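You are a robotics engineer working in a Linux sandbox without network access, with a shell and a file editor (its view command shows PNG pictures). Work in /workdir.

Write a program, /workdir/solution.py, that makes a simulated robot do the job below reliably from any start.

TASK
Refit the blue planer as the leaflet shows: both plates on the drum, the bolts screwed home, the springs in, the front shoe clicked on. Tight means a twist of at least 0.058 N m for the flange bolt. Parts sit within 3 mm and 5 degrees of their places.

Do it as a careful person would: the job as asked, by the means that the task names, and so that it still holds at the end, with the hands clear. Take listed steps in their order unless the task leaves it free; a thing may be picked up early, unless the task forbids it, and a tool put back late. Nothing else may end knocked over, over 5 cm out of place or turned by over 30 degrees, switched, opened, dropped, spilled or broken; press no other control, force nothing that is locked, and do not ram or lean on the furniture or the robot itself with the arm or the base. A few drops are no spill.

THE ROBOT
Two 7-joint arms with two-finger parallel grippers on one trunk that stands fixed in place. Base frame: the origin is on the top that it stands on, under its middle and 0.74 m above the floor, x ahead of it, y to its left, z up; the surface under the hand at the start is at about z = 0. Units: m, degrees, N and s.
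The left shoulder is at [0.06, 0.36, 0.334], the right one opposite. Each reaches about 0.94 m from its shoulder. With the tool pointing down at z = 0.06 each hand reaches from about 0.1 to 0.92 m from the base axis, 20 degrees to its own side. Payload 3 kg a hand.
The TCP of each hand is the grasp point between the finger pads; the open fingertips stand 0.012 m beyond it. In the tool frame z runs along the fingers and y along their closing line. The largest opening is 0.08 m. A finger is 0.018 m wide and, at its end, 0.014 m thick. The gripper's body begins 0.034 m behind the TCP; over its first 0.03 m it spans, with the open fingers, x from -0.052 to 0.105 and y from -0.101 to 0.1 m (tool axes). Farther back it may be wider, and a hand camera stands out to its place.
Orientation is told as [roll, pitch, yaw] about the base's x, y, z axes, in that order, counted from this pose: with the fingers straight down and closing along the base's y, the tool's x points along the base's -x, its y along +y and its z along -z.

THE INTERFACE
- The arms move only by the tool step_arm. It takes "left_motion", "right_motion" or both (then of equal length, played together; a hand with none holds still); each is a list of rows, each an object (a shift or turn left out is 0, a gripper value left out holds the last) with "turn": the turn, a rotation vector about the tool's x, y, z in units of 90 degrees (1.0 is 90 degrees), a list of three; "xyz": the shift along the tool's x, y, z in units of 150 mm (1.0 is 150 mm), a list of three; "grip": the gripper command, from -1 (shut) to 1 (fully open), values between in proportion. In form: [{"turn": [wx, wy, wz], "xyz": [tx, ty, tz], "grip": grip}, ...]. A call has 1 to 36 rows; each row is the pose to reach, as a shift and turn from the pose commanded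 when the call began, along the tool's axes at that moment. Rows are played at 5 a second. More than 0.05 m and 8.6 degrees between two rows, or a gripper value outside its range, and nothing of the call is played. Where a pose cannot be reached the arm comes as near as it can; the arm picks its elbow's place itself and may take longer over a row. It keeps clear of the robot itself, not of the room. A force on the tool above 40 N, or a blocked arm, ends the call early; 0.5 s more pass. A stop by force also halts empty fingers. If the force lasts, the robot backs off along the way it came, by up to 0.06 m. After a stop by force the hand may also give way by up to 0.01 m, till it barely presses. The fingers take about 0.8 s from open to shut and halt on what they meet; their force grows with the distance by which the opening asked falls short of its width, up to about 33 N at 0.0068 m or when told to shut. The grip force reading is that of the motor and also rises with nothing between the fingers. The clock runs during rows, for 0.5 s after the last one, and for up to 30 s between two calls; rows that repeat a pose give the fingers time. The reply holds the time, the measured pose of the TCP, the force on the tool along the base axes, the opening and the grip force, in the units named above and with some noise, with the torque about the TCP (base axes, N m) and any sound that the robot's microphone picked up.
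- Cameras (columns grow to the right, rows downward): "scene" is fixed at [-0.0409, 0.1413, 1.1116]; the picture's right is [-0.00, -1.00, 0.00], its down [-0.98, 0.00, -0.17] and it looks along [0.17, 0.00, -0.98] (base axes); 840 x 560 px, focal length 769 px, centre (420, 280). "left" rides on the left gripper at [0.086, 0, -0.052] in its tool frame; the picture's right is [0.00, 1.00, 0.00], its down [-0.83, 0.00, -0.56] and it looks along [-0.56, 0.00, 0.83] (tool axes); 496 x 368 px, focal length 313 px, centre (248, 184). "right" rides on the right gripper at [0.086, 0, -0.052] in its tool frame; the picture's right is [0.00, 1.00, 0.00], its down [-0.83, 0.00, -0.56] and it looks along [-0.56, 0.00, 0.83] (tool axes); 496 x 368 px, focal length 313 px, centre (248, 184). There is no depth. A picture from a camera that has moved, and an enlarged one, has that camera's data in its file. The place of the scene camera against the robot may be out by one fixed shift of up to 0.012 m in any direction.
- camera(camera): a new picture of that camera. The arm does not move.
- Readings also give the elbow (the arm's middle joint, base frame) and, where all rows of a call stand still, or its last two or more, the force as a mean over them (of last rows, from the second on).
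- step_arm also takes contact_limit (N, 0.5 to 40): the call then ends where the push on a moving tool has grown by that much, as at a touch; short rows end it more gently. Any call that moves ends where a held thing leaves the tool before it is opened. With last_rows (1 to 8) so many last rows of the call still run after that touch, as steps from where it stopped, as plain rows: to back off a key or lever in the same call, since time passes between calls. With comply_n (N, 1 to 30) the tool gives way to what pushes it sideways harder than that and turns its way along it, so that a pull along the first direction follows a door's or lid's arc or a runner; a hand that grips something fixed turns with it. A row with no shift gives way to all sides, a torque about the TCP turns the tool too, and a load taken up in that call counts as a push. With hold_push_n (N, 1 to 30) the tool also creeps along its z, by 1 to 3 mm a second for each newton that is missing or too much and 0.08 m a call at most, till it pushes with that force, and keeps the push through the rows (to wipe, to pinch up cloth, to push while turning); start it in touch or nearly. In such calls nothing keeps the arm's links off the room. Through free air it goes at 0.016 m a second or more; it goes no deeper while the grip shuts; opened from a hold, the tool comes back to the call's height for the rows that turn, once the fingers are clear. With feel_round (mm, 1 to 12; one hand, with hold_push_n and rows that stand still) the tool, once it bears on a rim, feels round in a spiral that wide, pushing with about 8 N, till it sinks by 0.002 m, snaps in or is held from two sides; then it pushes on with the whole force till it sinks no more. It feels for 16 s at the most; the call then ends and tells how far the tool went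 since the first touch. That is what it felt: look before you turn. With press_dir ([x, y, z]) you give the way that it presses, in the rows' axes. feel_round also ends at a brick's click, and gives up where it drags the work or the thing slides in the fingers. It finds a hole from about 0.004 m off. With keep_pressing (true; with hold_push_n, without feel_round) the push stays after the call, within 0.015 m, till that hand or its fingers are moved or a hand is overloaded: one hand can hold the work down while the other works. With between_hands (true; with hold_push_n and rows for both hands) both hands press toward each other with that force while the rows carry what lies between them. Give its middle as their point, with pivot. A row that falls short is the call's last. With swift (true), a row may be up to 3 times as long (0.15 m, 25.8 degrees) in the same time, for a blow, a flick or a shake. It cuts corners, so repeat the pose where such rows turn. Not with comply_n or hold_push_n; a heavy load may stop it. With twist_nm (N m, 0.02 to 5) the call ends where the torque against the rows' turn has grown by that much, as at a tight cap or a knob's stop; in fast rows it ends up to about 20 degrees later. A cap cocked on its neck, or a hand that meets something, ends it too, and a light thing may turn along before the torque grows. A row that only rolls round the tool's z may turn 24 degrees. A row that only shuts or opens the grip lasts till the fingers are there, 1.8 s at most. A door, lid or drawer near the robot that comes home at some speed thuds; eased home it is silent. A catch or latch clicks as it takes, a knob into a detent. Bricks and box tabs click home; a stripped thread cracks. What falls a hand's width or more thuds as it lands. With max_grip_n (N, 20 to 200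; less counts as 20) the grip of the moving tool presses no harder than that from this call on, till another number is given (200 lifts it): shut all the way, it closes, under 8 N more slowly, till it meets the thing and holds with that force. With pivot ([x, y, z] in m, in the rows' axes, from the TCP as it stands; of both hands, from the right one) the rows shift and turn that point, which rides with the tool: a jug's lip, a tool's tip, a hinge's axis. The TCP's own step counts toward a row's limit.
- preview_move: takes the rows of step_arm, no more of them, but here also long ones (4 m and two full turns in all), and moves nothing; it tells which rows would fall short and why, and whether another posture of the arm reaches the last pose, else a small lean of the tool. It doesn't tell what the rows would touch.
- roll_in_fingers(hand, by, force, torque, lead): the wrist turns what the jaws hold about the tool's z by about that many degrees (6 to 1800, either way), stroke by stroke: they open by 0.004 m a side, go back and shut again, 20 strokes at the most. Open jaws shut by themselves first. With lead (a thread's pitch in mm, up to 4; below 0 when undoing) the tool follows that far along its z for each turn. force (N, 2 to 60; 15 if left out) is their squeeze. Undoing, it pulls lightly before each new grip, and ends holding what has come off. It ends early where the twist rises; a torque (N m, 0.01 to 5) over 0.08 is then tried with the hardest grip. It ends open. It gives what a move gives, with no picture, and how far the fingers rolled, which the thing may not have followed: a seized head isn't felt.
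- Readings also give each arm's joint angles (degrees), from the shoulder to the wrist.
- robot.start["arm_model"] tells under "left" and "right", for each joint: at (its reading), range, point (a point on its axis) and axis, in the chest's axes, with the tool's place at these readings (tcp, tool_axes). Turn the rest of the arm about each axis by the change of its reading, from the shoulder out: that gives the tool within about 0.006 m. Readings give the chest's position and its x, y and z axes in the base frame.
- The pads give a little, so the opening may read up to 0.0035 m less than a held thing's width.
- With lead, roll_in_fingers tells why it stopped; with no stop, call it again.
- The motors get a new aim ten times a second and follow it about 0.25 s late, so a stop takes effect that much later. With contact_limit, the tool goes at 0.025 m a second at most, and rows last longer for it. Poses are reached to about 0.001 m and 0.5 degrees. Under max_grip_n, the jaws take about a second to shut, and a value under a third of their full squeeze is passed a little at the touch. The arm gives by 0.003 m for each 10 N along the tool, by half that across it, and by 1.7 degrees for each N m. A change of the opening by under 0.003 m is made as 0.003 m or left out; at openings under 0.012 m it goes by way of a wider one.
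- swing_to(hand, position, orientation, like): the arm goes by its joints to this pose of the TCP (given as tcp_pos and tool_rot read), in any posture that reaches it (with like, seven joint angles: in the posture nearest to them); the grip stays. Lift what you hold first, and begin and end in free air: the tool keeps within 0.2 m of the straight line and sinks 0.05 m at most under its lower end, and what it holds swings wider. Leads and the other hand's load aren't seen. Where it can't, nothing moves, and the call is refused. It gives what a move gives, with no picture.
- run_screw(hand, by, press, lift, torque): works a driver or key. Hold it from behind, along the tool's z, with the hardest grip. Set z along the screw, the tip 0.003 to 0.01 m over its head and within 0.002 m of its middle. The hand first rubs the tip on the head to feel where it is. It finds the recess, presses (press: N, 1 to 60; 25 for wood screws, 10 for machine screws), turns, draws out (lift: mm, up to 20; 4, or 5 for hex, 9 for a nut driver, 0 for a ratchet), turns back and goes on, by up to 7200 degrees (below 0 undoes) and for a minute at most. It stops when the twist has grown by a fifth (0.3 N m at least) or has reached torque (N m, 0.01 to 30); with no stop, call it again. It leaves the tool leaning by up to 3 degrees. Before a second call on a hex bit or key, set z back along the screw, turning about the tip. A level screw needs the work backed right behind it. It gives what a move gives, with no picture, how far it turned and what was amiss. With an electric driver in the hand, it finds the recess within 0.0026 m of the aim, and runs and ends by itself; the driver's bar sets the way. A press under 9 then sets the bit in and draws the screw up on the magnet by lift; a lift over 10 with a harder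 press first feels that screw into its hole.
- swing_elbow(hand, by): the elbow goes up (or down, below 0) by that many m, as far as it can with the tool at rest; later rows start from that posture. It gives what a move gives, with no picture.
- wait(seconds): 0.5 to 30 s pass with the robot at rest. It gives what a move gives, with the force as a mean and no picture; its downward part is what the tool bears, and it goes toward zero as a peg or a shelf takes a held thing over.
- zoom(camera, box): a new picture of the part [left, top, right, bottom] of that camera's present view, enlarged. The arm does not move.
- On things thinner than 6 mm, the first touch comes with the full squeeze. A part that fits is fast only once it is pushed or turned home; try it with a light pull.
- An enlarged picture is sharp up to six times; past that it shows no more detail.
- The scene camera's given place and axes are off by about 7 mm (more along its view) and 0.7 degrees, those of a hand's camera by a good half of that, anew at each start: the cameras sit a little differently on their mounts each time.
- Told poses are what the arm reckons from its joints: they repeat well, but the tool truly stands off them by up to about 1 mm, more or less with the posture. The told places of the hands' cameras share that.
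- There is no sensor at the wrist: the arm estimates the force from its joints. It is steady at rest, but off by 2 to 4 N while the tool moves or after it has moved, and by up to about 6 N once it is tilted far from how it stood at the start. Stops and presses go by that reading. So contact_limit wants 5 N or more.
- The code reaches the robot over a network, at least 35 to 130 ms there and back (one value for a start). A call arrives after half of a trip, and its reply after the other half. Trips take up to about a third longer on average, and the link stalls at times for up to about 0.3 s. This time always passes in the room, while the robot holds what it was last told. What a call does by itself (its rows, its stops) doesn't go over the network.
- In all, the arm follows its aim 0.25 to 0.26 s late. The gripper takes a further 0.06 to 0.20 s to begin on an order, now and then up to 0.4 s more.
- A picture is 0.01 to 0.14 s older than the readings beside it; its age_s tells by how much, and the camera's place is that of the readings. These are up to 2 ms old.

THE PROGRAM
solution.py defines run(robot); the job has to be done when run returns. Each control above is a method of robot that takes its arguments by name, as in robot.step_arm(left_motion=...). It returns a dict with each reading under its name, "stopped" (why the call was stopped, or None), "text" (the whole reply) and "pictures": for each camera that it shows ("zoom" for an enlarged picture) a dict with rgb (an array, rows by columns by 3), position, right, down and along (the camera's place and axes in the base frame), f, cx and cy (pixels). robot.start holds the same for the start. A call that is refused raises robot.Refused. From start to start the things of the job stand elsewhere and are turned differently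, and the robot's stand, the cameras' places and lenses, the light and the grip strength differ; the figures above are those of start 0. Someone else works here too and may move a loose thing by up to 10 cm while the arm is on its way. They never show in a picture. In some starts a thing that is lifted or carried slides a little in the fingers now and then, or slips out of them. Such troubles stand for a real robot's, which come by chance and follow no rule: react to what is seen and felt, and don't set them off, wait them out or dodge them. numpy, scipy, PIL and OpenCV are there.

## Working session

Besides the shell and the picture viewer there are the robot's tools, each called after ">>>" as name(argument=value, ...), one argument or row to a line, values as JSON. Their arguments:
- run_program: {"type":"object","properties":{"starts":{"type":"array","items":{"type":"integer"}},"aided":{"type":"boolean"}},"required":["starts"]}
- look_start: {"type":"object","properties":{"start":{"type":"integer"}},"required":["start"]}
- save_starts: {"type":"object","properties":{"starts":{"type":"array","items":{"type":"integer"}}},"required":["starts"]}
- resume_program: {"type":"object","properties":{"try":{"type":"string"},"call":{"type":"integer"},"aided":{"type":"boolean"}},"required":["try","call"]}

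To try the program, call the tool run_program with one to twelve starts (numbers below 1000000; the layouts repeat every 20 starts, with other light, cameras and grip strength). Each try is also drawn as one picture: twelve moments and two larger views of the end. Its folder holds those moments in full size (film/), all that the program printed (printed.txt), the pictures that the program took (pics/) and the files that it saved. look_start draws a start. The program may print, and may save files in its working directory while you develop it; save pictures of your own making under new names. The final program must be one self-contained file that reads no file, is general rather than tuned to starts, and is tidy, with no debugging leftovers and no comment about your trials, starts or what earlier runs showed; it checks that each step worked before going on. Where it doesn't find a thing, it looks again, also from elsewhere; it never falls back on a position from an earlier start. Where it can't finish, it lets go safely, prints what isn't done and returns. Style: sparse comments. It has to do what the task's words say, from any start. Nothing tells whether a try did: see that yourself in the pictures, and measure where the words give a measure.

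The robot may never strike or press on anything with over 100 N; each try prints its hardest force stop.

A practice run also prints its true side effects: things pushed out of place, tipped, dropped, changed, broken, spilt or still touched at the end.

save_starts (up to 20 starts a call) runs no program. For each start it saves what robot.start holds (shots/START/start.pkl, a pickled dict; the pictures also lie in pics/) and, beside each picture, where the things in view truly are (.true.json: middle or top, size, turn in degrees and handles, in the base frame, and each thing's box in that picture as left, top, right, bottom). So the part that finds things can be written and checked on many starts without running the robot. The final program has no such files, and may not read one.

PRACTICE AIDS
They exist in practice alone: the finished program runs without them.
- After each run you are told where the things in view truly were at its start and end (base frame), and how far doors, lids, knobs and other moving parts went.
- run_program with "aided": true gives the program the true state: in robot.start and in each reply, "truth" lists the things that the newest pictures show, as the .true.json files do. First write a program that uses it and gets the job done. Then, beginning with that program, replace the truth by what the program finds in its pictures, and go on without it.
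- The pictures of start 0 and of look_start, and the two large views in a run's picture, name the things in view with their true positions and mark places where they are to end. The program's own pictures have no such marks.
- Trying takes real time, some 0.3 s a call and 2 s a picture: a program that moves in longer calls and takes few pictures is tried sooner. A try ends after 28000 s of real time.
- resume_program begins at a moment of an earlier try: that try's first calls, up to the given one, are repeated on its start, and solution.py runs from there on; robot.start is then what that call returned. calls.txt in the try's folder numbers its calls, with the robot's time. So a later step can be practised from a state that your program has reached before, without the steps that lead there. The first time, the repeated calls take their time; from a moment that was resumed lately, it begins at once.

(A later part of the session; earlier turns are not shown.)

```bash
cd /workdir && cat src/08* src/09*
```

```text
# ---------------------------------------------------------------- finding the parts

def floors(point, within=0.0):
    """The heights of all that stands under a point."""
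    return FIXTURES[outside(point[None], FIXTURES)[:2, 0].max(0) < within, 4]


def settled(kind, T, views):
    """A part that stands about upright is taken as upright; a spring's turns look alike, so the floor sets its height."""
    thing = Thing(kind, T, views)
    if thing.tilt < (8 if kind is SPRING else 2.5):
        T = aligned(T @ at(*kind.middle), 2, UP) @ at(*-kind.middle)
        rises = floors(thing.middle) + kind.height - T[2, 3]
        rises = rises[(rises > -4.5) & (rises < 2)] if kind is SPRING else ()
        thing.pose = at(z=min(rises, default=0)) @ T
    return thing


class Scout(Cell):
    """Keeps a list of the parts seen, and of the places on the bench not yet searched."""

    def __init__(self, robot):
        super().__init__(robot)
        self.unseen = None

    def forget(self):
        self.things, self.unseen = [thing for thing in self.things if thing.seated], None

    def besides(self, thing):
        return [other for other in self.things if other is not thing.real]

    def others(self, but=None):
        return [(STATION, np.eye(4), -1)] + [(t.kind.shape, t.pose, 0) for t in self.things if t is not but]

    def on_bench(self, points):
        blocks = np.vstack([FIXTURES[FIXTURES[:, 4] > -100], KEEP_OUT])
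        feet = [(*hand.linkage.points[1, :2], 135) for hand in self.hands.values()] + [(15, 0, 60)]
        local = carry(inv(self.hand.linkage.base), points)
        return ((outside(points, blocks)[:2].max(0).min(1) > 0)
                & np.all([np.hypot(local[:, 0] - x, local[:, 1] - y) > r for x, y, r in feet], axis=0))

    def pair(self, spot, margin):
        first = self.view(spot, margin)
        return [first, self.view(spot, margin, unlike=[first])]

    def examine(self, eye, spot, length):
        """The part that a patch of this length, seen from the eye, turns out to be."""
        ray = (spot - eye) / (spot - eye)[2]
        spot = spot + ray * (max(floors(spot, 6).max() + 2, -138) - spot[2])
        views, found = self.pair(spot, min(length, 100) / 2 + 11), []
        for kind in (SPRING, BOLT) if length < 40 else (SETTING, CLAMP, SHOE):
            steps = span(max(4 + 2 * kind.grain, length / 2 - kind.radius / 2 - 20 * (length > 40)), kind.grain)
            shifts = box(steps, steps, span(14, kind.grain))
            shifts += shifts[:, 2:] * (ray - UP)
            T, worth = best_of(kind, views, [at(*spot) @ R for R in kind.rests], shifts, self.others())
            found.append((worth, settled(kind, T, views)))
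            if kind is SPRING and worth > 1:
                break
        worth, thing = max(found, key=lambda f: f[0])
        return thing if worth > 1 else None

    def scan(self, spot, follow=True):
        """Look at the bench round a spot and examine every patch that no known part explains."""
        view = self.view(spot, 90, 320)
        self.unseen = self.unseen[~view.inside(view.pixels(self.unseen), 30)]
        mask = unlike_wood(view)
        for _ in range(10):
            for thing in self.things:
                mask &= ~cover(view, thing.corners, 3)
            found = [f for f in patches(view, mask) if f[1] < 150 and self.on_bench(f[0][None])[0]]
            if not found:
                return
            middle, length, outline = found[0]
            known = len(self.things)
            with suppress(NoWay):
                if view.inside(outline, 1).all():
                    thing = self.examine(view.camera[:3, 3], middle, length)
                    if thing and all(np.linalg.norm(thing.middle - t.middle) > 8 for t in self.things):
                        self.things.append(thing)
                elif follow:
                    self.scan(middle, False)
            if len(self.things) == known:
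                mask &= cv2.fillConvexPoly(np.ones(mask.shape, np.uint8), outline, 0) > 0

    def seek(self, kind):
        """The loose parts of a kind; the bench is searched outward from their tray till there is one."""
        if self.unseen is None:
            spots = kind.tray + box(span(210, 30) + 30, span(480, 30), (0,))
            self.unseen = spots[self.on_bench(spots) & (np.abs(spots[:, 1] - 40) < 370)]
        while True:
            loose = [thing for thing in self.things if thing.kind is kind and not thing.seated]
            if loose:
                return loose
            if not len(self.unseen):
                raise Trouble(f'no {kind.name} was found')
            nearest = np.linalg.norm(self.unseen - kind.tray, axis=1).argmin()
            spot, self.unseen = self.unseen[nearest], np.delete(self.unseen, nearest, 0)
            with suppress(NoWay):
                self.scan(spot)

    def look_again(self, thing):
        """Make sure from where the hand is that the part has not moved, and sharpen its pose."""
        kind = thing.kind
        view = self.hand.look(thing.corners, 6)
        T, worth = polish(kind, thing.pose, [view], self.others(thing))
        if worth < 0.75 or gap(T, thing.pose)[0] > 2.5 + kind.grain:
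            raise Trouble(f'the {kind.name} is no longer where it was')
        T, _ = polish(kind, thing.pose, [view, *thing.views], self.others(thing))
        thing.pose = settled(kind, T, ()).pose

    def inspect(self, kind, seat):
        """The part that lies on or near this seat, if there is one."""
        views = self.pair(carry(seat, kind.middle / 2), min(kind.radius, 40) + 6)
        steps = span(3 * kind.grain, kind.grain)
        poses = [seat @ rz(a) for a in {BOLT: range(0, 60, 10), SPRING: range(0, 360, 60)}.get(kind, (0, 4, -4))]
        T, worth = best_of(kind, views, poses, box(steps, steps, span(5, kind.grain) + 3), self.others())
        return Thing(kind, T, views) if worth > 1 else None

    def register(self, hidden):
        """Take out what the arm's reckoning is off by in this posture."""
        view = self.hand.look(box((-42, 42), (-70, 50), (0,)))
        others = [(thing.kind.shape, thing.pose, 0.7) for thing in [*self.things, hidden]]
        T, worth = fit(PLANER, np.eye(4), [view], [0.3, 0.3, 0.1, 1e-3, 1e-3, 1e-3], (1.2, 0.7, 0.4), others)
        if worth > 0.3 and np.linalg.norm(T[:3, 3]) < 1.5:
            self.hand.rebase(T)


# ---------------------------------------------------------------- handling the parts

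TIP_PROFILE = np.array([(8.8, 3.6), (7.4, 7.1), (3.8, 8.6)])
HOVER, SPREAD, FLANGE, TIGHT = 32, 23.4, 14, 0.1


def leaning(tilt, depth):
    """The tool's pose over a part's top, tilted about the closing line, with the fingers reaching this deep."""
    a = math.radians(abs(tilt))
    return at(z=(TIP_PROFILE @ [math.sin(a), math.cos(a)]).max() - depth) @ ry(tilt) @ DOWN @ at(z=-3.4)


def swerve(tool):
    """How far the tool is from pointing down with its camera toward the robot."""
    return angle(tool[:3, 2], -UP) + 0.06 * abs(heading(-tool[:3, 0]))


class Grip:
    """A way to take a part: the tool's pose, the part's pose in the shut hand and its width there."""

    def __init__(self, thing, tool, held, width, cost):
        self.thing, self.kind, self.tool, self.held, self.width, self.cost = thing, thing.kind, tool, held, width, cost
        self.opening, self.on_hex = width, thing.kind is BOLT and width == BOLT.width


def grips(thing, plain=False):
    """The ways to take a part, the least awkward first."""
    kind, found = thing.kind, []
    ends, width, depth = [np.eye(4)], kind.width, kind.depth
    yaws, tilts = range(0, 360, min(kind.symmetry, 180)), range(-30, 31, 10)
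    # Closing fingers turn a bolt onto its flats and right a spring, so these may be met askew.
    skews, asides, shorts = {
        BOLT: ([(0, 0), (0, 9), (0, -9), (0, 18), (0, -18)], (0,), (0, 1.5)),
        SPRING: ([(0, 0), (6, 0), (-6, 0), (12, 0), (-12, 0)], (0, 2, -2), (0, 1.5)),
    }.get(kind, ([(0, 0)], (0, 7, -7, 14, -14), (0, 1, 2.4)))
    if plain and kind.round:
        skews, asides, shorts = [skews[0], *skews[3:]], (0,), (0,)
    if thing.lying:
        tilts, skews, asides, shorts = range(-150, 151, 5), [(0, 0)], span(5, 1), (0,)
        if kind is BOLT:
            width, depth = FLANGE, 11.3
        else:
            ends.append(at(z=-kind.height) @ rx(180))
    for end in ends:
        if thing.lying:
            yaws = heading((thing.pose @ end)[2]) + np.array([0, 180])
        for yaw, tilt, (roll, spin), aside, short in product(yaws, tilts, skews, asides, shorts):
            hold = at(x=aside) @ leaning(tilt, depth - short)
            tool = thing.pose @ end @ rz(yaw + spin) @ at(z=-3) @ rx(roll) @ at(z=3) @ hold
            if -tool[2, 2] > 0.67:
                cost = (0.3 * swerve(tool) + 0.5 * abs(tilt) + abs(roll) + 0.3 * abs(spin)
                        + 30 * abs(aside) / kind.radius + 6 * short)
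                found.append(Grip(thing, tool, inv(rz(yaw) @ hold), width, cost))
    return sorted(found, key=lambda grip: grip.cost)


def entries(kind, seat):
    """The poses in which a part is let go: plates lean to clear the rear sole, bolts stand on their thread."""
    if kind in PLATES:
        edge = at(0, -kind.width / 2, -kind.height)
        return [seat @ edge @ rx(17) @ inv(edge)]
    return [at(z=BOLT_TRAVEL * (kind is BOLT)) @ seat @ rz(a) for a in range(0, 360, 15 if kind.round else 180)]


def turning(tool, axis, by, step=15):
    """Poses that turn the tool about an upright line through a point."""
    count = max(1, math.ceil(abs(by) / step))
    return [at(*axis) @ rz(by * (i + 1) / count) @ at(*-axis) @ tool for i in range(count)]


class Porter(Scout):
    """Takes parts up and sets them down."""

    def __init__(self, robot):
        super().__init__(robot)
        self.taken = None

    def roomy(self, ways, tiers=((7, 2.0), (5.5, 1.0), (4, 0.2))):
        """The grips that leave the hand room, the roomiest first, one for each way of turning the tool."""
        seen = set()
        for (spare, least), grip in product(tiers, ways):
            turn = (grip.thing, *grip.tool[:3, :3].round(1).ravel())
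            if turn not in seen and room(grip.tool, grip.width + spare, self.besides(grip.thing)) > least:
                seen.add(turn)
                grip.opening = grip.width + spare
                yield grip

    def settings(self, grip, goals):
        """Tool poses that bring the held part to one of the goals, each with the poses to follow."""
        short = at(z={BOLT: 0 if grip.on_hex else 1.5, SPRING: 3, SHOE: 2}.get(grip.kind, 7))
        for tool in sorted((T @ inv(grip.held) for T in goals), key=lambda T: swerve(rz(-30 * grip.on_hex) @ T)):
            then = [tool] + (turning(tool, (tool @ grip.held)[:3, 3], -60) if grip.on_hex else [])
            if (-tool[2, 2] > 0.6 and all(room(short @ T, grip.width + 4, self.besides(grip.thing)) > 0.5 for T in then)
                    and self.can_reach(at(z=HOVER) @ tool, then)):
                yield tool, then

    def serves(self, grip, goals):
        return (any(-(T @ inv(grip.held))[2, 2] > 0.6 for T in goals)
                and self.can_reach(at(z=HOVER) @ grip.tool, [grip.tool]) and any(self.settings(grip, goals)))

    def holds(self, grip):
        return -3.5 < self.hand.opening - grip.width < 1.5

    def pick(self, grip):
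        hand, thing = self.hand, grip.thing
        before = Thing(thing.kind, thing.pose)
        self.look_again(thing)
        moved = at(*thing.middle - before.middle) if thing.kind.round else thing.pose @ inv(before.pose)
        tool = grip.tool = moved @ grip.tool
        hand.move(at(z=thing.kind.depth + 8) @ tool, speed=60, opening=grip.opening)
        if hand.feel(tool, 6, 20) and hand.tool[2, 3] - tool[2, 3] > 2:
            raise Trouble(f'the fingers met something on their way to the {thing.kind.name}')
        hand.grip(0)
        if not self.holds(grip):
            raise Trouble(f'the {thing.kind.name} was not gripped')
        self.things.remove(thing)
        self.taken = tool
        hand.move(at(z=HOVER) @ hand.aim, speed=40)

    def in_hand(self, grip):
        """The part's pose in the fingers."""
        hand, kind, held = self.hand, grip.kind, grip.held
        if not self.holds(grip):
            raise Trouble(f'the {kind.name} has left the fingers')
        view = hand.look(carry(hand.tool @ held, kind.shape.corners), 5)
        view, pad = view.suited(kind.shape, carry(hand.tool @ held, kind.middle)), at(z=9)

        def place(x):
            return inv(hand.mount) @ pad @ twist(x) @ inv(pad) @ held

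        x = refine([(view, kind.shape, place, view.fingers())], [0.3, 0.1, 0.3, 0.5, 1, 0.5],
                   kind.grain * np.array([0.7, 0.4, 0.25, 0.15]))
        self.note = x, view.support(kind.shape, place(x), view.fingers()) / kind.least
        return hand.mount @ place(x)

    def insert(self, grip, goals):
        """Set the held part down and let go of it; a bolt that is held by its head is started on its thread."""
        hand, kind = self.hand, grip.kind
        tool, then = next(self.settings(grip, goals), (None, None))
        if tool is None:
            raise NoWay(f'the {kind.name} cannot be set down')
        part = tool @ grip.held
        self.travel(at(z=HOVER + 10 * (kind is SHOE)) @ tool, then)
        held = self.in_hand(grip)
        self.register(Thing(kind, hand.tool @ held))
        tool = part @ inv(held)
        clear, short = {BOLT: (9, 2.5), SPRING: (12, 5), SHOE: (30, 5)}.get(kind, (11, 8))
        hand.move(at(z=clear) @ tool, speed=60)
        hand.feel(at(z=-2) @ tool, 5.5, 10)
        if hand.tool[2, 3] - tool[2, 3] > short and kind not in PLATES:
            hand.feel_round(3)
        if hand.tool[2, 3] - tool[2, 3] > short:
            raise Trouble(f'the {kind.name} did not go in')
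        if grip.on_hex:
            hand.move(at(z=-1) @ hand.aim)
            hand.play(turning(hand.aim, part[:3, 3], -60, 7.5))
        hand.grip(grip.width + 4)
        self.taken = None
        hand.move(hand.aim @ at(z=-HOVER) if kind in PLATES else at(z=HOVER) @ hand.aim, speed=50)

    def bring(self, things, goals):
        """Carry one of the parts to one of the goals; False if there is no way to."""
        ways = sorted((grip for thing in things for grip in grips(thing)), key=lambda grip: grip.cost)
        for grip in islice((grip for grip in self.roomy(ways) if self.serves(grip, goals)), 12):
            if self.approach(grip.tool, [], grip.opening + 14 * grip.kind.round):
                self.pick(grip)
                self.insert(grip, goals)
                return True
        return False

    def approach(self, tool, then, opening):
        """Go to a place just over the tool's pose; False if there is no way to."""
        with suppress(NoWay):
            self.travel(at(z=HOVER) @ tool, [tool, *then], opening)
            return True
        return False

    def recover(self):
        """Put back what is held, draw the hand up and forget where the loose parts were."""
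        hand, taken, self.taken = self.hand, self.taken, None
        with suppress(Trouble, self.robot.Refused):
            hand.aim = hand.tool
            if taken is not None and hand.opening > 2:
                hand.move(at(z=HOVER) @ hand.aim, speed=50)
                self.travel(at(z=HOVER) @ taken)
                hand.feel(taken, 6, 20)
            hand.grip(max(hand.opening, 12) + 4)
            hand.move(at(z=HOVER) @ hand.aim, speed=50)
        self.forget()
```

```bash
cd /workdir && cat src/10* src/11*; for f in dev/trace.py dev/rec.py dev/snap.py dev/t2.py dev/fake.py dev/noscrew.py dev/sum.sh dev/pics.py; do echo "#### $f"; cat $f; done
```

```text
# ---------------------------------------------------------------- parts that lie awkwardly

def rocking(shoe):
    """The poses of a leaning shoe, high side at +y, as it turns up about the tips of its pegs."""
    T, pegs = shoe.pose @ rz(180 * (shoe.pose[2, 1] < 0)), at(z=-SHOE.height)
    return [T @ pegs @ rx(-a) @ inv(pegs) for a in np.linspace(-4, heading(T[2, 2:0:-1]), 16)]


def on_the_bench(thing, T, spot):
    """The part turned as in T, with its middle over the spot and its foot on the bench."""
    copy = Thing(thing.kind, T, real=thing)
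    copy.pose = at(*(spot - copy.middle)[:2], BENCH - copy.corners[:, 2].min()) @ T
    return copy


class Shifter(Porter):
    """Gets a part into a place and a pose from which it can be taken to its seat."""

    def handy(self, thing, goals):
        ways = self.roomy(grips(thing, plain=True), [(7, 3.5)])
        return any(self.serves(grip, goals) for grip in islice(ways, 12))

    def distances(self, thing, shift=(0, 0, 0)):
        """How far a part would be from each thing round it after this shift."""
        points = carry(thing.pose, thing.kind.shape.points[::2]) + shift
        return np.r_[outside(points, FIXTURES).max(0).min(0),
                     [t.kind.shape.distance(carry(inv(t.pose), points)).min() for t in self.besides(thing)]]

    def standing(self, shoe, shift):
        """The shoe once shifted and rocked up on the open bench, or None if it has no room there."""
        T = rocking(shoe)[-1]
        copy = on_the_bench(shoe, at(*T[:3, 3]) @ rz(heading(T[:3, 0])), T[:3, 3] + shift)
        return copy if self.distances(copy)[1:].min() > 3 else None

    def shifts(self, thing):
        """Straight free ways along which a part can slide, the shortest first, and the part at their ends."""
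        kind, foot = thing.kind, thing.corners[:, 2].min()
        floor, now = floors(thing.middle).max(), self.distances(thing).clip(None, 2.5) - 0.3
        if kind is not SHOE and foot < floor - 2.5:
            return
        steps = span(63, 3 * kind.grain)
        for shift in sorted(box(steps, steps, (0,)), key=np.linalg.norm)[1:]:
            end = thing.middle + shift
            if ((kind is SHOE or floors(end, -6).max() == floor) and self.on_bench(end[None])[0]
                    and all((self.distances(thing, share * shift) > now).all() for share in (1, 0.5, 0.25, 0.75))):
                copy = self.standing(thing, shift) if kind is SHOE else Thing(kind, at(*shift) @ thing.pose, real=thing)
                if copy:
                    yield shift, copy

    def presses(self, thing, tools, opening, path):
        """Those tool poses from which the hand has room and reach for a path of shifts."""
        for least, tool in product((3, 1), sorted(tools, key=swerve)):
            poses = [at(*shift) @ tool for shift in path]
            if (all(room(T, opening, self.besides(thing)) > least for T in poses)
                    and self.can_reach(at(z=HOVER) @ poses[0], poses)):
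                yield poses

    def drag(self, thing, goals):
        """Slide a part under the fingertips to where it can be gripped."""
        hand, kind = self.hand, thing.kind
        top, yaws, asides, opening = np.r_[thing.middle[:2], thing.corners[:, 2].max()], (0, 180), (0,), 0
        if kind.round:
            yaws, asides = range(0, 360, 30), (0, 4, -4, 8, -8, 11, -11)
        else:
            yaws = heading(thing.pose[:3, 0]) + np.array(yaws)
        if kind is SHOE:
            top, opening = (carry(rocking(thing)[1], (0, 29, 0)), 0) if thing.tilt > 20 else (thing.pose[:3, 3], SPREAD)
        for shift, copy in islice(self.shifts(thing), 150):
            if self.handy(copy, goals):
                tools = [at(*top - 4 * unit(shift)) @ rz(yaw) @ at(y=aside) @ leaning(tilt, 0)
                         for yaw, aside, tilt in product(yaws, asides, range(-30, 31, 10))]
                for poses in islice(self.presses(thing, tools, opening, [0 * shift, shift / 2, shift]), 3):
                    if self.approach(poses[0], poses[1:], opening):
                        self.look_again(thing)
                        hand.move(at(z=4) @ poses[0], speed=40)
                        hand.feel(at(z=-3) @ poses[0], 6, 10)
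                        hand.wipe(shift + 3 * unit(shift))
                        return thing.middle + shift
        return None

    def rock(self, shoe, goals):
        """Stand a leaning shoe on its pegs: one fingertip leads its high side down till both bear on it."""
        hand, copy = self.hand, self.standing(shoe, np.zeros(3))
        if not copy or not self.handy(copy, goals):
            return None
        turns = rocking(shoe)
        path = [carry(T, (0, 26, 0)) - carry(turns[-1], (0, 26, 0)) for T in turns]
        tools = [turns[-1] @ rz(yaw) @ leaning(tilt, 0) for yaw, tilt in product((0, 180), range(-30, 31, 10))]
        for poses in islice(self.presses(shoe, tools, SPREAD, path), 3):
            if self.approach(poses[0], poses[-1:], SPREAD):
                self.look_again(shoe)
                hand.move(at(z=3) @ poses[0], speed=40)
                hand.play(poses + poses[-1:])
                hand.feel(at(z=-8) @ hand.aim, 6, 10)
                return copy.middle
        return None

    def lay(self, thing, goals):
        """Lay a fallen part down anew on the open bench, a bolt with its head raised."""
        lean = math.radians(70 if thing.kind is BOLT else 90)
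        level = aligned(thing.pose, 2, unit(thing.pose[:3, 2] * [1, 1, 0]) * math.sin(lean) + UP * math.cos(lean))
        spots = box(span(250, 50), span(300, 50), (BENCH,))
        spots = [spot for spot in spots[self.on_bench(spots)] if floors(spot, 30).max() == BENCH]
        for spot in sorted(spots, key=lambda spot: np.linalg.norm(spot - thing.middle))[:16]:
            copies = [on_the_bench(thing, rz(yaw) @ level, spot) for yaw in range(0, 360, 30)]
            poses = [c.pose for c in copies if self.distances(c)[1:].min() > 20 and self.handy(c, goals)]
            if poses and self.bring([thing], poses):
                return spot
        return None

    def shift(self, things, goals):
        """Improve matters for one of the parts, and find it again."""
        for thing in things:
            leans = thing.kind is SHOE and thing.tilt > 20
            for way in [self.lay] * thing.lying + [self.rock] * leans + [self.drag]:
                spot = way(thing, goals)
                if spot is not None:
                    self.hand.move(at(z=5) @ self.hand.aim, speed=10)
                    self.hand.move(at(z=HOVER) @ self.hand.aim, speed=50)
                    self.things = self.besides(thing)
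                    return self.scan(spot)
        raise NoWay(f'there is no way to grip the {things[0].kind.name}')


# ---------------------------------------------------------------- the job

def in_place(thing, seat, beside, above, turn):
    """Whether a part is within these mm and degrees of a seat."""
    kind = thing.kind
    off = thing.middle - carry(seat, kind.middle)
    yaw = (heading(thing.pose[:3, 0]) + kind.symmetry / 2) % kind.symmetry - kind.symmetry / 2
    return np.hypot(*off[:2]) < beside and off[2] < above and thing.tilt < turn and (kind.round or abs(yaw) < turn)


class Fitter(Shifter):
    """Brings the parts to their seats and makes them fast."""

    def fetch(self, kind, seat):
        goals = entries(kind, seat)
        for _ in range(6):
            things = self.seek(kind)
            if self.bring(things, goals):
                return
            self.shift(things, goals)
        raise NoWay(f'the {kind.name} cannot be got at')

    def screw(self, bolt, seat):
        """Turn a started bolt home, a sixth of a turn at a time; True if it came tight."""
        hand, top = self.hand, min(bolt.pose[2, 3], seat[2, 3] + BOLT_TRAVEL)

        def tool(yaw, top):
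            return at(*seat[:2, 3], max(top, seat[2, 3])) @ rz(yaw) @ leaning(0, BOLT.depth)

        for start in (30, -150):
            stroke = [tool(start - a, 0) for a in (0, 30, 60)]
            if self.can_reach(at(z=HOVER) @ stroke[0], stroke):
                break
        yaw = start - (start + 5 - heading(bolt.pose[:3, 0])) % 60 + 5
        self.travel(tool(yaw, top + 12), stroke, 16)
        if hand.feel(tool(yaw, top), 6, 15) and hand.tool[2, 3] > tool(yaw, top + 2)[2, 3]:
            raise Trouble('the fingers met something on their way to the bolt')
        for _ in range(38):
            by = max(10, yaw - start + 60)
            tight = hand.roll(by, TIGHT)
            if tight:
                break
            yaw, top = yaw - by + 60, top - by / 360
            hand.play(turning(hand.aim, seat[:3, 3], 40, 20) + [tool(yaw, top)] * 2, 16)
        hand.move(at(z=HOVER) @ hand.aim, speed=50)
        return tight

    def click(self, seat):
        """Press the shoe down with the fingertips, a little harder each time; True if it was heard to take."""
        hand = self.hand
        tools = [seat @ rz(yaw) @ leaning(0, 0) for yaw in (0, 180, 90, -90)]
        if not any(self.can_reach(at(z=HOVER) @ T, [T]) and self.approach(T, [], 12) for T in tools):
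            raise NoWay('the shoe cannot be pressed')
        hand.move(at(z=8 - HOVER) @ hand.aim, speed=60)
        hand.feel(at(z=-10) @ hand.aim, 6, 10)
        for _ in range(9):
            hand.play([at(z=-1.3) @ hand.aim] * 2)
            heard = 'snap' in hand.text or 'click' in hand.text
            if heard or hand.stopped:
                break
        hand.move(at(z=HOVER + 10) @ hand.aim, speed=50)
        return heard

    def fasten(self, thing, seat):
        """Make a part that lies on its seat fast; the part as it is then seen, if it is home."""
        kind = thing.kind
        if kind is BOLT and in_place(thing, seat, 2.5, 8, 14):
            thing = self.screw(thing, seat) and self.inspect(kind, seat)
        elif kind is SHOE and in_place(thing, seat, 2.5, 5, 5):
            thing = self.click(seat) and self.inspect(kind, seat)
        elif kind in (BOLT, SHOE):
            return None
        return thing if thing and in_place(thing, seat, *((2, 4.5, 8) if kind is SPRING else (1.6, 1.5, 3))) else None

    def fit_part(self, kind, seat):
        sides = ['left', 'right'] if kind in (SPRING, SHOE) else ['right', 'left']
        for attempt in range(4):
            try:
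                self.bring_out(sides[0])
                thing = self.inspect(kind, seat) if attempt else None
                if thing is None:
                    self.fetch(kind, seat)
                    thing = self.inspect(kind, seat)
                thing = thing and self.fasten(thing, seat)
                if not thing:
                    raise Trouble(f'the {kind.name} is not home')
                thing.seated = True
                return self.things.append(thing)
            except (Trouble, self.robot.Refused) as trouble:
                print(f'Trying again: {trouble}.')
                self.recover()
                if isinstance(trouble, NoWay):
                    sides.reverse()
        raise Trouble(f'the {kind.name} could not be fitted')


def run(robot):
    fitter = Fitter(robot)
    for kind, seat in SEATS:
        try:
            fitter.fit_part(kind, seat)
        except Trouble as trouble:
            print(trouble)
    fitter.hand.move(raised(fitter.hand.aim, SWING_HEIGHT))
#### dev/trace.py


_CLOCK = [0]
_LOG = open('trace.txt', 'w')
def _say(*a): print('%5.0f' % _CLOCK[0], *a, file=_LOG, flush=True)
_read2 = Hand.read
def _tr_read(self, reply):
    _read2(self, reply); _CLOCK[0] = reply.get('clock', 0)
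    heard = [l for l in reply['text'].split('\n') if 'heard' in l.lower()]
    if reply['stopped'] or heard: _say('   stop:', str(reply['stopped'])[:90], heard or '', 'at', self.tool[:3, 3], 'F', self.force, 'o %.1f' % self.opening)
Hand.read = _tr_read
_NAMES = {'setting plate': 'setting', 'clamp plate': 'clamp', 'bolt': 'bolt', 'spring': 'spring', 'front shoe': 'front shoe'}
def _true(cell, thing):
    ts = [t for t in _TRUTH[0] or [] if _NAMES[thing.kind.name] in t['name']]
    if not ts: return ''
    cs = [carry(cell.hand.linkage.base, np.array(t['centre']) * 1000) for t in ts]
    k = int(np.argmin([np.linalg.norm(c - thing.middle) for c in cs]))
    return 'err %s tilt %d' % ((thing.middle - cs[k]).round(1), ts[k]['tilt'])
def _show(cell, r):
    if isinstance(r, Thing):
        cell.hand.read(cell.robot.wait(seconds=0.5)) if 0 else None
        return '%s@%s yaw %.0f tilt %.0f %s' % (r.kind.name, r.middle.round(1), heading(r.pose[:3, 0]), r.tilt, _true(cell, r))
    if isinstance(r, Kind): return r.name
    if isinstance(r, Grip): return 'grip %s tool %s o %.1f' % (_show(cell, r.thing), _show(cell, r.tool), r.opening)
    if isinstance(r, np.ndarray): return str(untwist(r @ DOWN if r[2, 2] < 0 else r).round(1) if r.shape == (4, 4) else r.round(1))
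    if isinstance(r, (tuple, list)): return '(' + ', '.join(_show(cell, x) for x in r[:4]) + ')'
    if isinstance(r, float): return '%.1f' % r
    return str(r)[:40]
def _wrap(cls, name, args=True):
    f = getattr(cls, name, None)
    if f is None: return
    def g(self, *a, **k):
        t0 = _time.process_time(); _WORTH.clear()
        try: r = f(self, *a, **k)
        except Exception as e:
            _say(name, _show(self, a) if args else '', 'RAISED', type(e).__name__, e, _WORTH[-3:]); raise
        _say(name, _show(self, a) if args else '', '->', _show(self, r), _WORTH[-3:] or '', '[%.0fs]' % (_time.process_time() - t0), getattr(self, 'note', '') if name == 'in_hand' else '')
        _WORTH.clear()
        return r
    setattr(cls, name, g)
_WORTH = []
_best, _pol = best_of, polish
def polish(*a):
    r = _pol(*a)
    if _sys._getframe(1).f_code.co_name != '<genexpr>': _WORTH.append(round(r[1], 2))
    return r
def best_of(*a):
    r = _best(*a); _WORTH.append(round(r[1], 2)); return r
for _n in ('bring_out', 'scan', 'look_again', 'click', 'nudge', 'recover'): _wrap(Fitter, _n)
for _n in ('examine', 'inspect', 'in_hand', 'insert', 'screw', 'drag', 'rock', 'lay'): _wrap(Fitter, _n, False)
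_wrap(Fitter, 'pick')
_rebase = Hand.rebase
def _tr_rebase(self, T):
    if self.calibrated: _say('   rebase', T[:3, 3])
    _rebase(self, T)
Hand.rebase = _tr_rebase
_look3 = Hand.look
def _tr_look(self, *a, **k):
    cam, zoom = self.robot.camera, self.robot.zoom
    class R:
        def __getattr__(s, n):
            def call(**kw):
                r = getattr(robot, n)(**kw)
                if r.get('truth'): _TRUTH[0] = r['truth']
                return r
            return call
    robot, self.robot = self.robot, R()
    try: return _look3(self, *a, **k)
    finally: self.robot = robot
Hand.look = _tr_look
_swing = Hand.swing
def _tr_swing(self, q):
    _say('   swing', self.side, q.round()); _swing(self, q)
Hand.swing = _tr_swing
_SNAPS = []
def _snap(cell, tag):
    hands = {s: {k: v for k, v in vars(h).items() if k not in ('robot', 'linkage')} | {'linkage': dict(vars(h.linkage))} for s, h in cell.hands.items()}
    things = [(t.kind.name, t.pose, t.seated) for t in cell.things]
    _SNAPS.append(dict(tag=tag, clock=_CLOCK[0], hands=hands, things=things, parked=set(cell.parked), side=cell.hand and cell.hand.side))
    _pk.dump(_SNAPS, open('snaps.pkl', 'wb'))
def _snapped(name):
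    f = getattr(Fitter, name, None)
    if f is None: return
    def g(self, *a, **k):
        if self.hand: self.hand.read(self.robot.wait(seconds=0.5)); _snap(self, name + ' ' + _show(self, a))
        return f(self, *a, **k)
    setattr(Fitter, name, g)
for _n in ('fetch', 'screw'): _snapped(_n)
def _restore(robot, s):
    kinds = {k.name: k for k in (SETTING, CLAMP, BOLT, SPRING, SHOE)}
    init = Hand.__init__
    def fake(self, robot, side):
        vars(self).update(s['hands'][side]); self.robot = robot
        self.linkage = Linkage.__new__(Linkage); vars(self.linkage).update(s['hands'][side]['linkage'])
    Hand.__init__ = fake
    c = Fitter(robot); Hand.__init__ = init
    c.parked, c.hand = s['parked'], c.hands[s['side']]
    for n, T, seated in s['things']:
        c.things.append(Thing(kinds[n], T)); c.things[-1].seated = seated
    return c
_print = print
def print(*a, **k):
    if not k: _say('PRINT', *a)
    _print(*a, **k)
#### dev/rec.py


import pickle as _pk, time as _time, sys as _sys
_VIEWS = []
_TRUTH = [None]
_look = Hand.look
def _rec_look(self, *a, **k):
    v = _look(self, *a, **k)
    f, tags = _sys._getframe(1), []
    while f and len(tags) < 4:
        tags.append(f.f_code.co_name); f = f.f_back
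    _VIEWS.append(dict(side=self.side, tool=v.tool, told=v.told, told_mount=self.told_mount, read=self.tool, aim=self.aim, base=self.linkage.base, calibrated=self.calibrated, opening=v.opening, mount=self.mount, tag='<'.join(tags), note=_NOTE[0], q=self.q, truth=_TRUTH[0]))
    _pk.dump(_VIEWS, open('views.pkl', 'wb'))
    return v
_NOTE = [None]
Hand.look = _rec_look
_read = Hand.read
def _rec_read(self, reply):
    _read(self, reply)
    if reply.get('truth'): _TRUTH[0] = reply['truth']
Hand.read = _rec_read
np.set_printoptions(precision=2, suppress=True, linewidth=160)
#### dev/snap.py
# snap.py RUNDIR : list snapshots;  snap.py RUNDIR:i RUNDIR:i ... : write dev/state.py for resume
import sys, pickle, base64
def load(d):
    S = pickle.load(open(d + '/snaps.pkl', 'rb'))
    calls = [l.split() for l in open(d + '/calls.txt')]
    for s in S: s['call'] = min((c for c in calls if c[3] == 'wait'), key=lambda c: abs(float(c[1]) - s['clock']))[0]
    return S
if ':' not in sys.argv[1]:
    for i, s in enumerate(load(sys.argv[1])): print(i, 'call', s['call'], s['tag'][:90])
else:
    out = []
    for a in sys.argv[1:]:
        d, i = a.split(':'); s = load(d)[int(i)]; out.append(s); print(d, 'call', s['call'], s['tag'][:60])
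    open('/workdir/dev/state.py', 'w').write("""import base64 as _b64
_STATES = _pk.loads(_b64.b64decode(%r))
def _resumed(robot):
    return _restore(robot, min(_STATES, key=lambda s: abs(s['clock'] - robot.start['clock']) + sum(np.abs(h['q'] - robot.start[k + '_joint angles']).sum() for k, h in s['hands'].items())))
""" % base64.b64encode(pickle.dumps(out)))
#### dev/t2.py
# offline planning on scouted states
from fake import *
import sys
class Done(Exception): pass
def plan(c,kind,seat):
    goals=entries(kind,seat)
    things=[t for t in c.things if t.kind is kind]
    def approach(tool,then,opening):
        f=sys._getframe(1)
        raise Done('%s tool %s o %.1f %s'%(f.f_code.co_name,untwist(tool@DOWN).round(0),opening,f.f_locals.get('shift',''))+(' at %s'%f.f_back.f_locals.get('spot') if f.f_back.f_code.co_name=='lay' else ''))
    c.approach=approach
    t0=time.time()
    try:
        c.bring(things,goals); c.shift(things,goals)
    except (Done,NoWay) as e: print('   ',c.hand.side,[t.middle.round() for t in things],e,'[%.0fs]'%(time.time()-t0),flush=True)
kinds={k.name:k for k in (SETTING,CLAMP,BOLT,SPRING,SHOE)}
if __name__=='__main__':
  for n in map(int,sys.argv[1:]):
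    S=pickle.load(open(f'runs/036_start{n}/snaps.pkl','rb'))[-1]; print(n)
    c=cell_for(n,'left',cls=Fitter)
    all_=[Thing(kinds[k],T) for k,T,_ in S['things']]
    for t in all_:
        c.things=[t]+[o for o in all_ if o.kind is SHOE and o is not t]
        plan(c,t.kind,[s for k,s in SEATS if k is t.kind][0])
#### dev/fake.py
from off import *
LAY={0:(144,200),1:(244,200),2:(194,250),3:(244,350),4:(194,250),5:(194,250),6:(244,200),7:(244,200),8:(244,250),9:(244,100),10:(194,200),11:(244,150),12:(194,150),13:(244,300),14:(144,150),15:(244,250),16:(244,100),17:(144,200),18:(244,300),19:(244,100)}
class FR:
    Refused=RuntimeError
    def __init__(s,n): s.start=pickle.load(open(f'/workdir/shots/{n}/start.pkl','rb'))
def cell_for(n, side, xy=None, cls=None):
    c=(cls or Cell)(FR(n)); x0,y0=xy or LAY[n]
    for h in c.hands.values():
        h.rebase(at(x0+133,y0-240,152)); h.q=PARKING[2 if h.side!=side else 0]; h.aim=h.tool=h.linkage.frames(h.q)[2]
    c.hand=c.hands[side]
    return c
def why(c,q):
    linkage=c.hand.linkage
    column, arm, hand = linkage.balls(q)
    other = next(h for h in c.hands.values() if h is not c.hand)
    others = np.vstack(other.linkage.balls(other.q))
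    moving = np.vstack([arm, hand]); local = np.c_[carry(inv(linkage.base), moving[:, :3]), moving[:, 3]]
    free = np.linalg.norm(outside(arm, np.vstack([FIXTURES, KEEP_OUT])).clip(0), axis=0) - arm[:, 3:]
    return dict(q=q.round(),slack=round(linkage.slack(q)),free=round(free.min()),others=round(apart(moving,others)),post=round(apart(local,MAST)),foot=round(over(local,MAST_FOOT)),own=round(apart(moving[7:],column)))
#### dev/noscrew.py
_fasten = Fitter.fasten
def _quick(self, thing, seat):
    if thing.kind is BOLT: return thing if in_place(thing, seat, 2.5, 8, 14) else None
    return _fasten(self, thing, seat)
Fitter.fasten = _quick
#### dev/sum.sh
#!/bin/bash
# sum.sh NNN [pattern]: short trace of each start of a run
for d in $(ls -d /workdir/runs/$1_start* | sort -V); do echo "== $(basename $d)"; grep -E "${2:-PRINT|RAISED|None  \[|heard|left the tool}" $d/trace.txt | grep -vE "bring_out|insert  ->|scan \(|pick \(.*-> None|look_again.*-> None" | cut -c1-${3:-200}; done
#### dev/pics.py
# pics.py cols scale pattern RUNDIR... : sheet of the program's pictures whose tag matches
import sys, re
from off import *
ims=[]
for d in sys.argv[4:]:
    for v in load_run(d):
        if re.search(sys.argv[3], v.tag): ims.append(draw(v,[],1,d[5:]+' '+v.tag[:28]))
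print(len(ims)); sheet(ims,int(sys.argv[1]),scale=float(sys.argv[2]))
```

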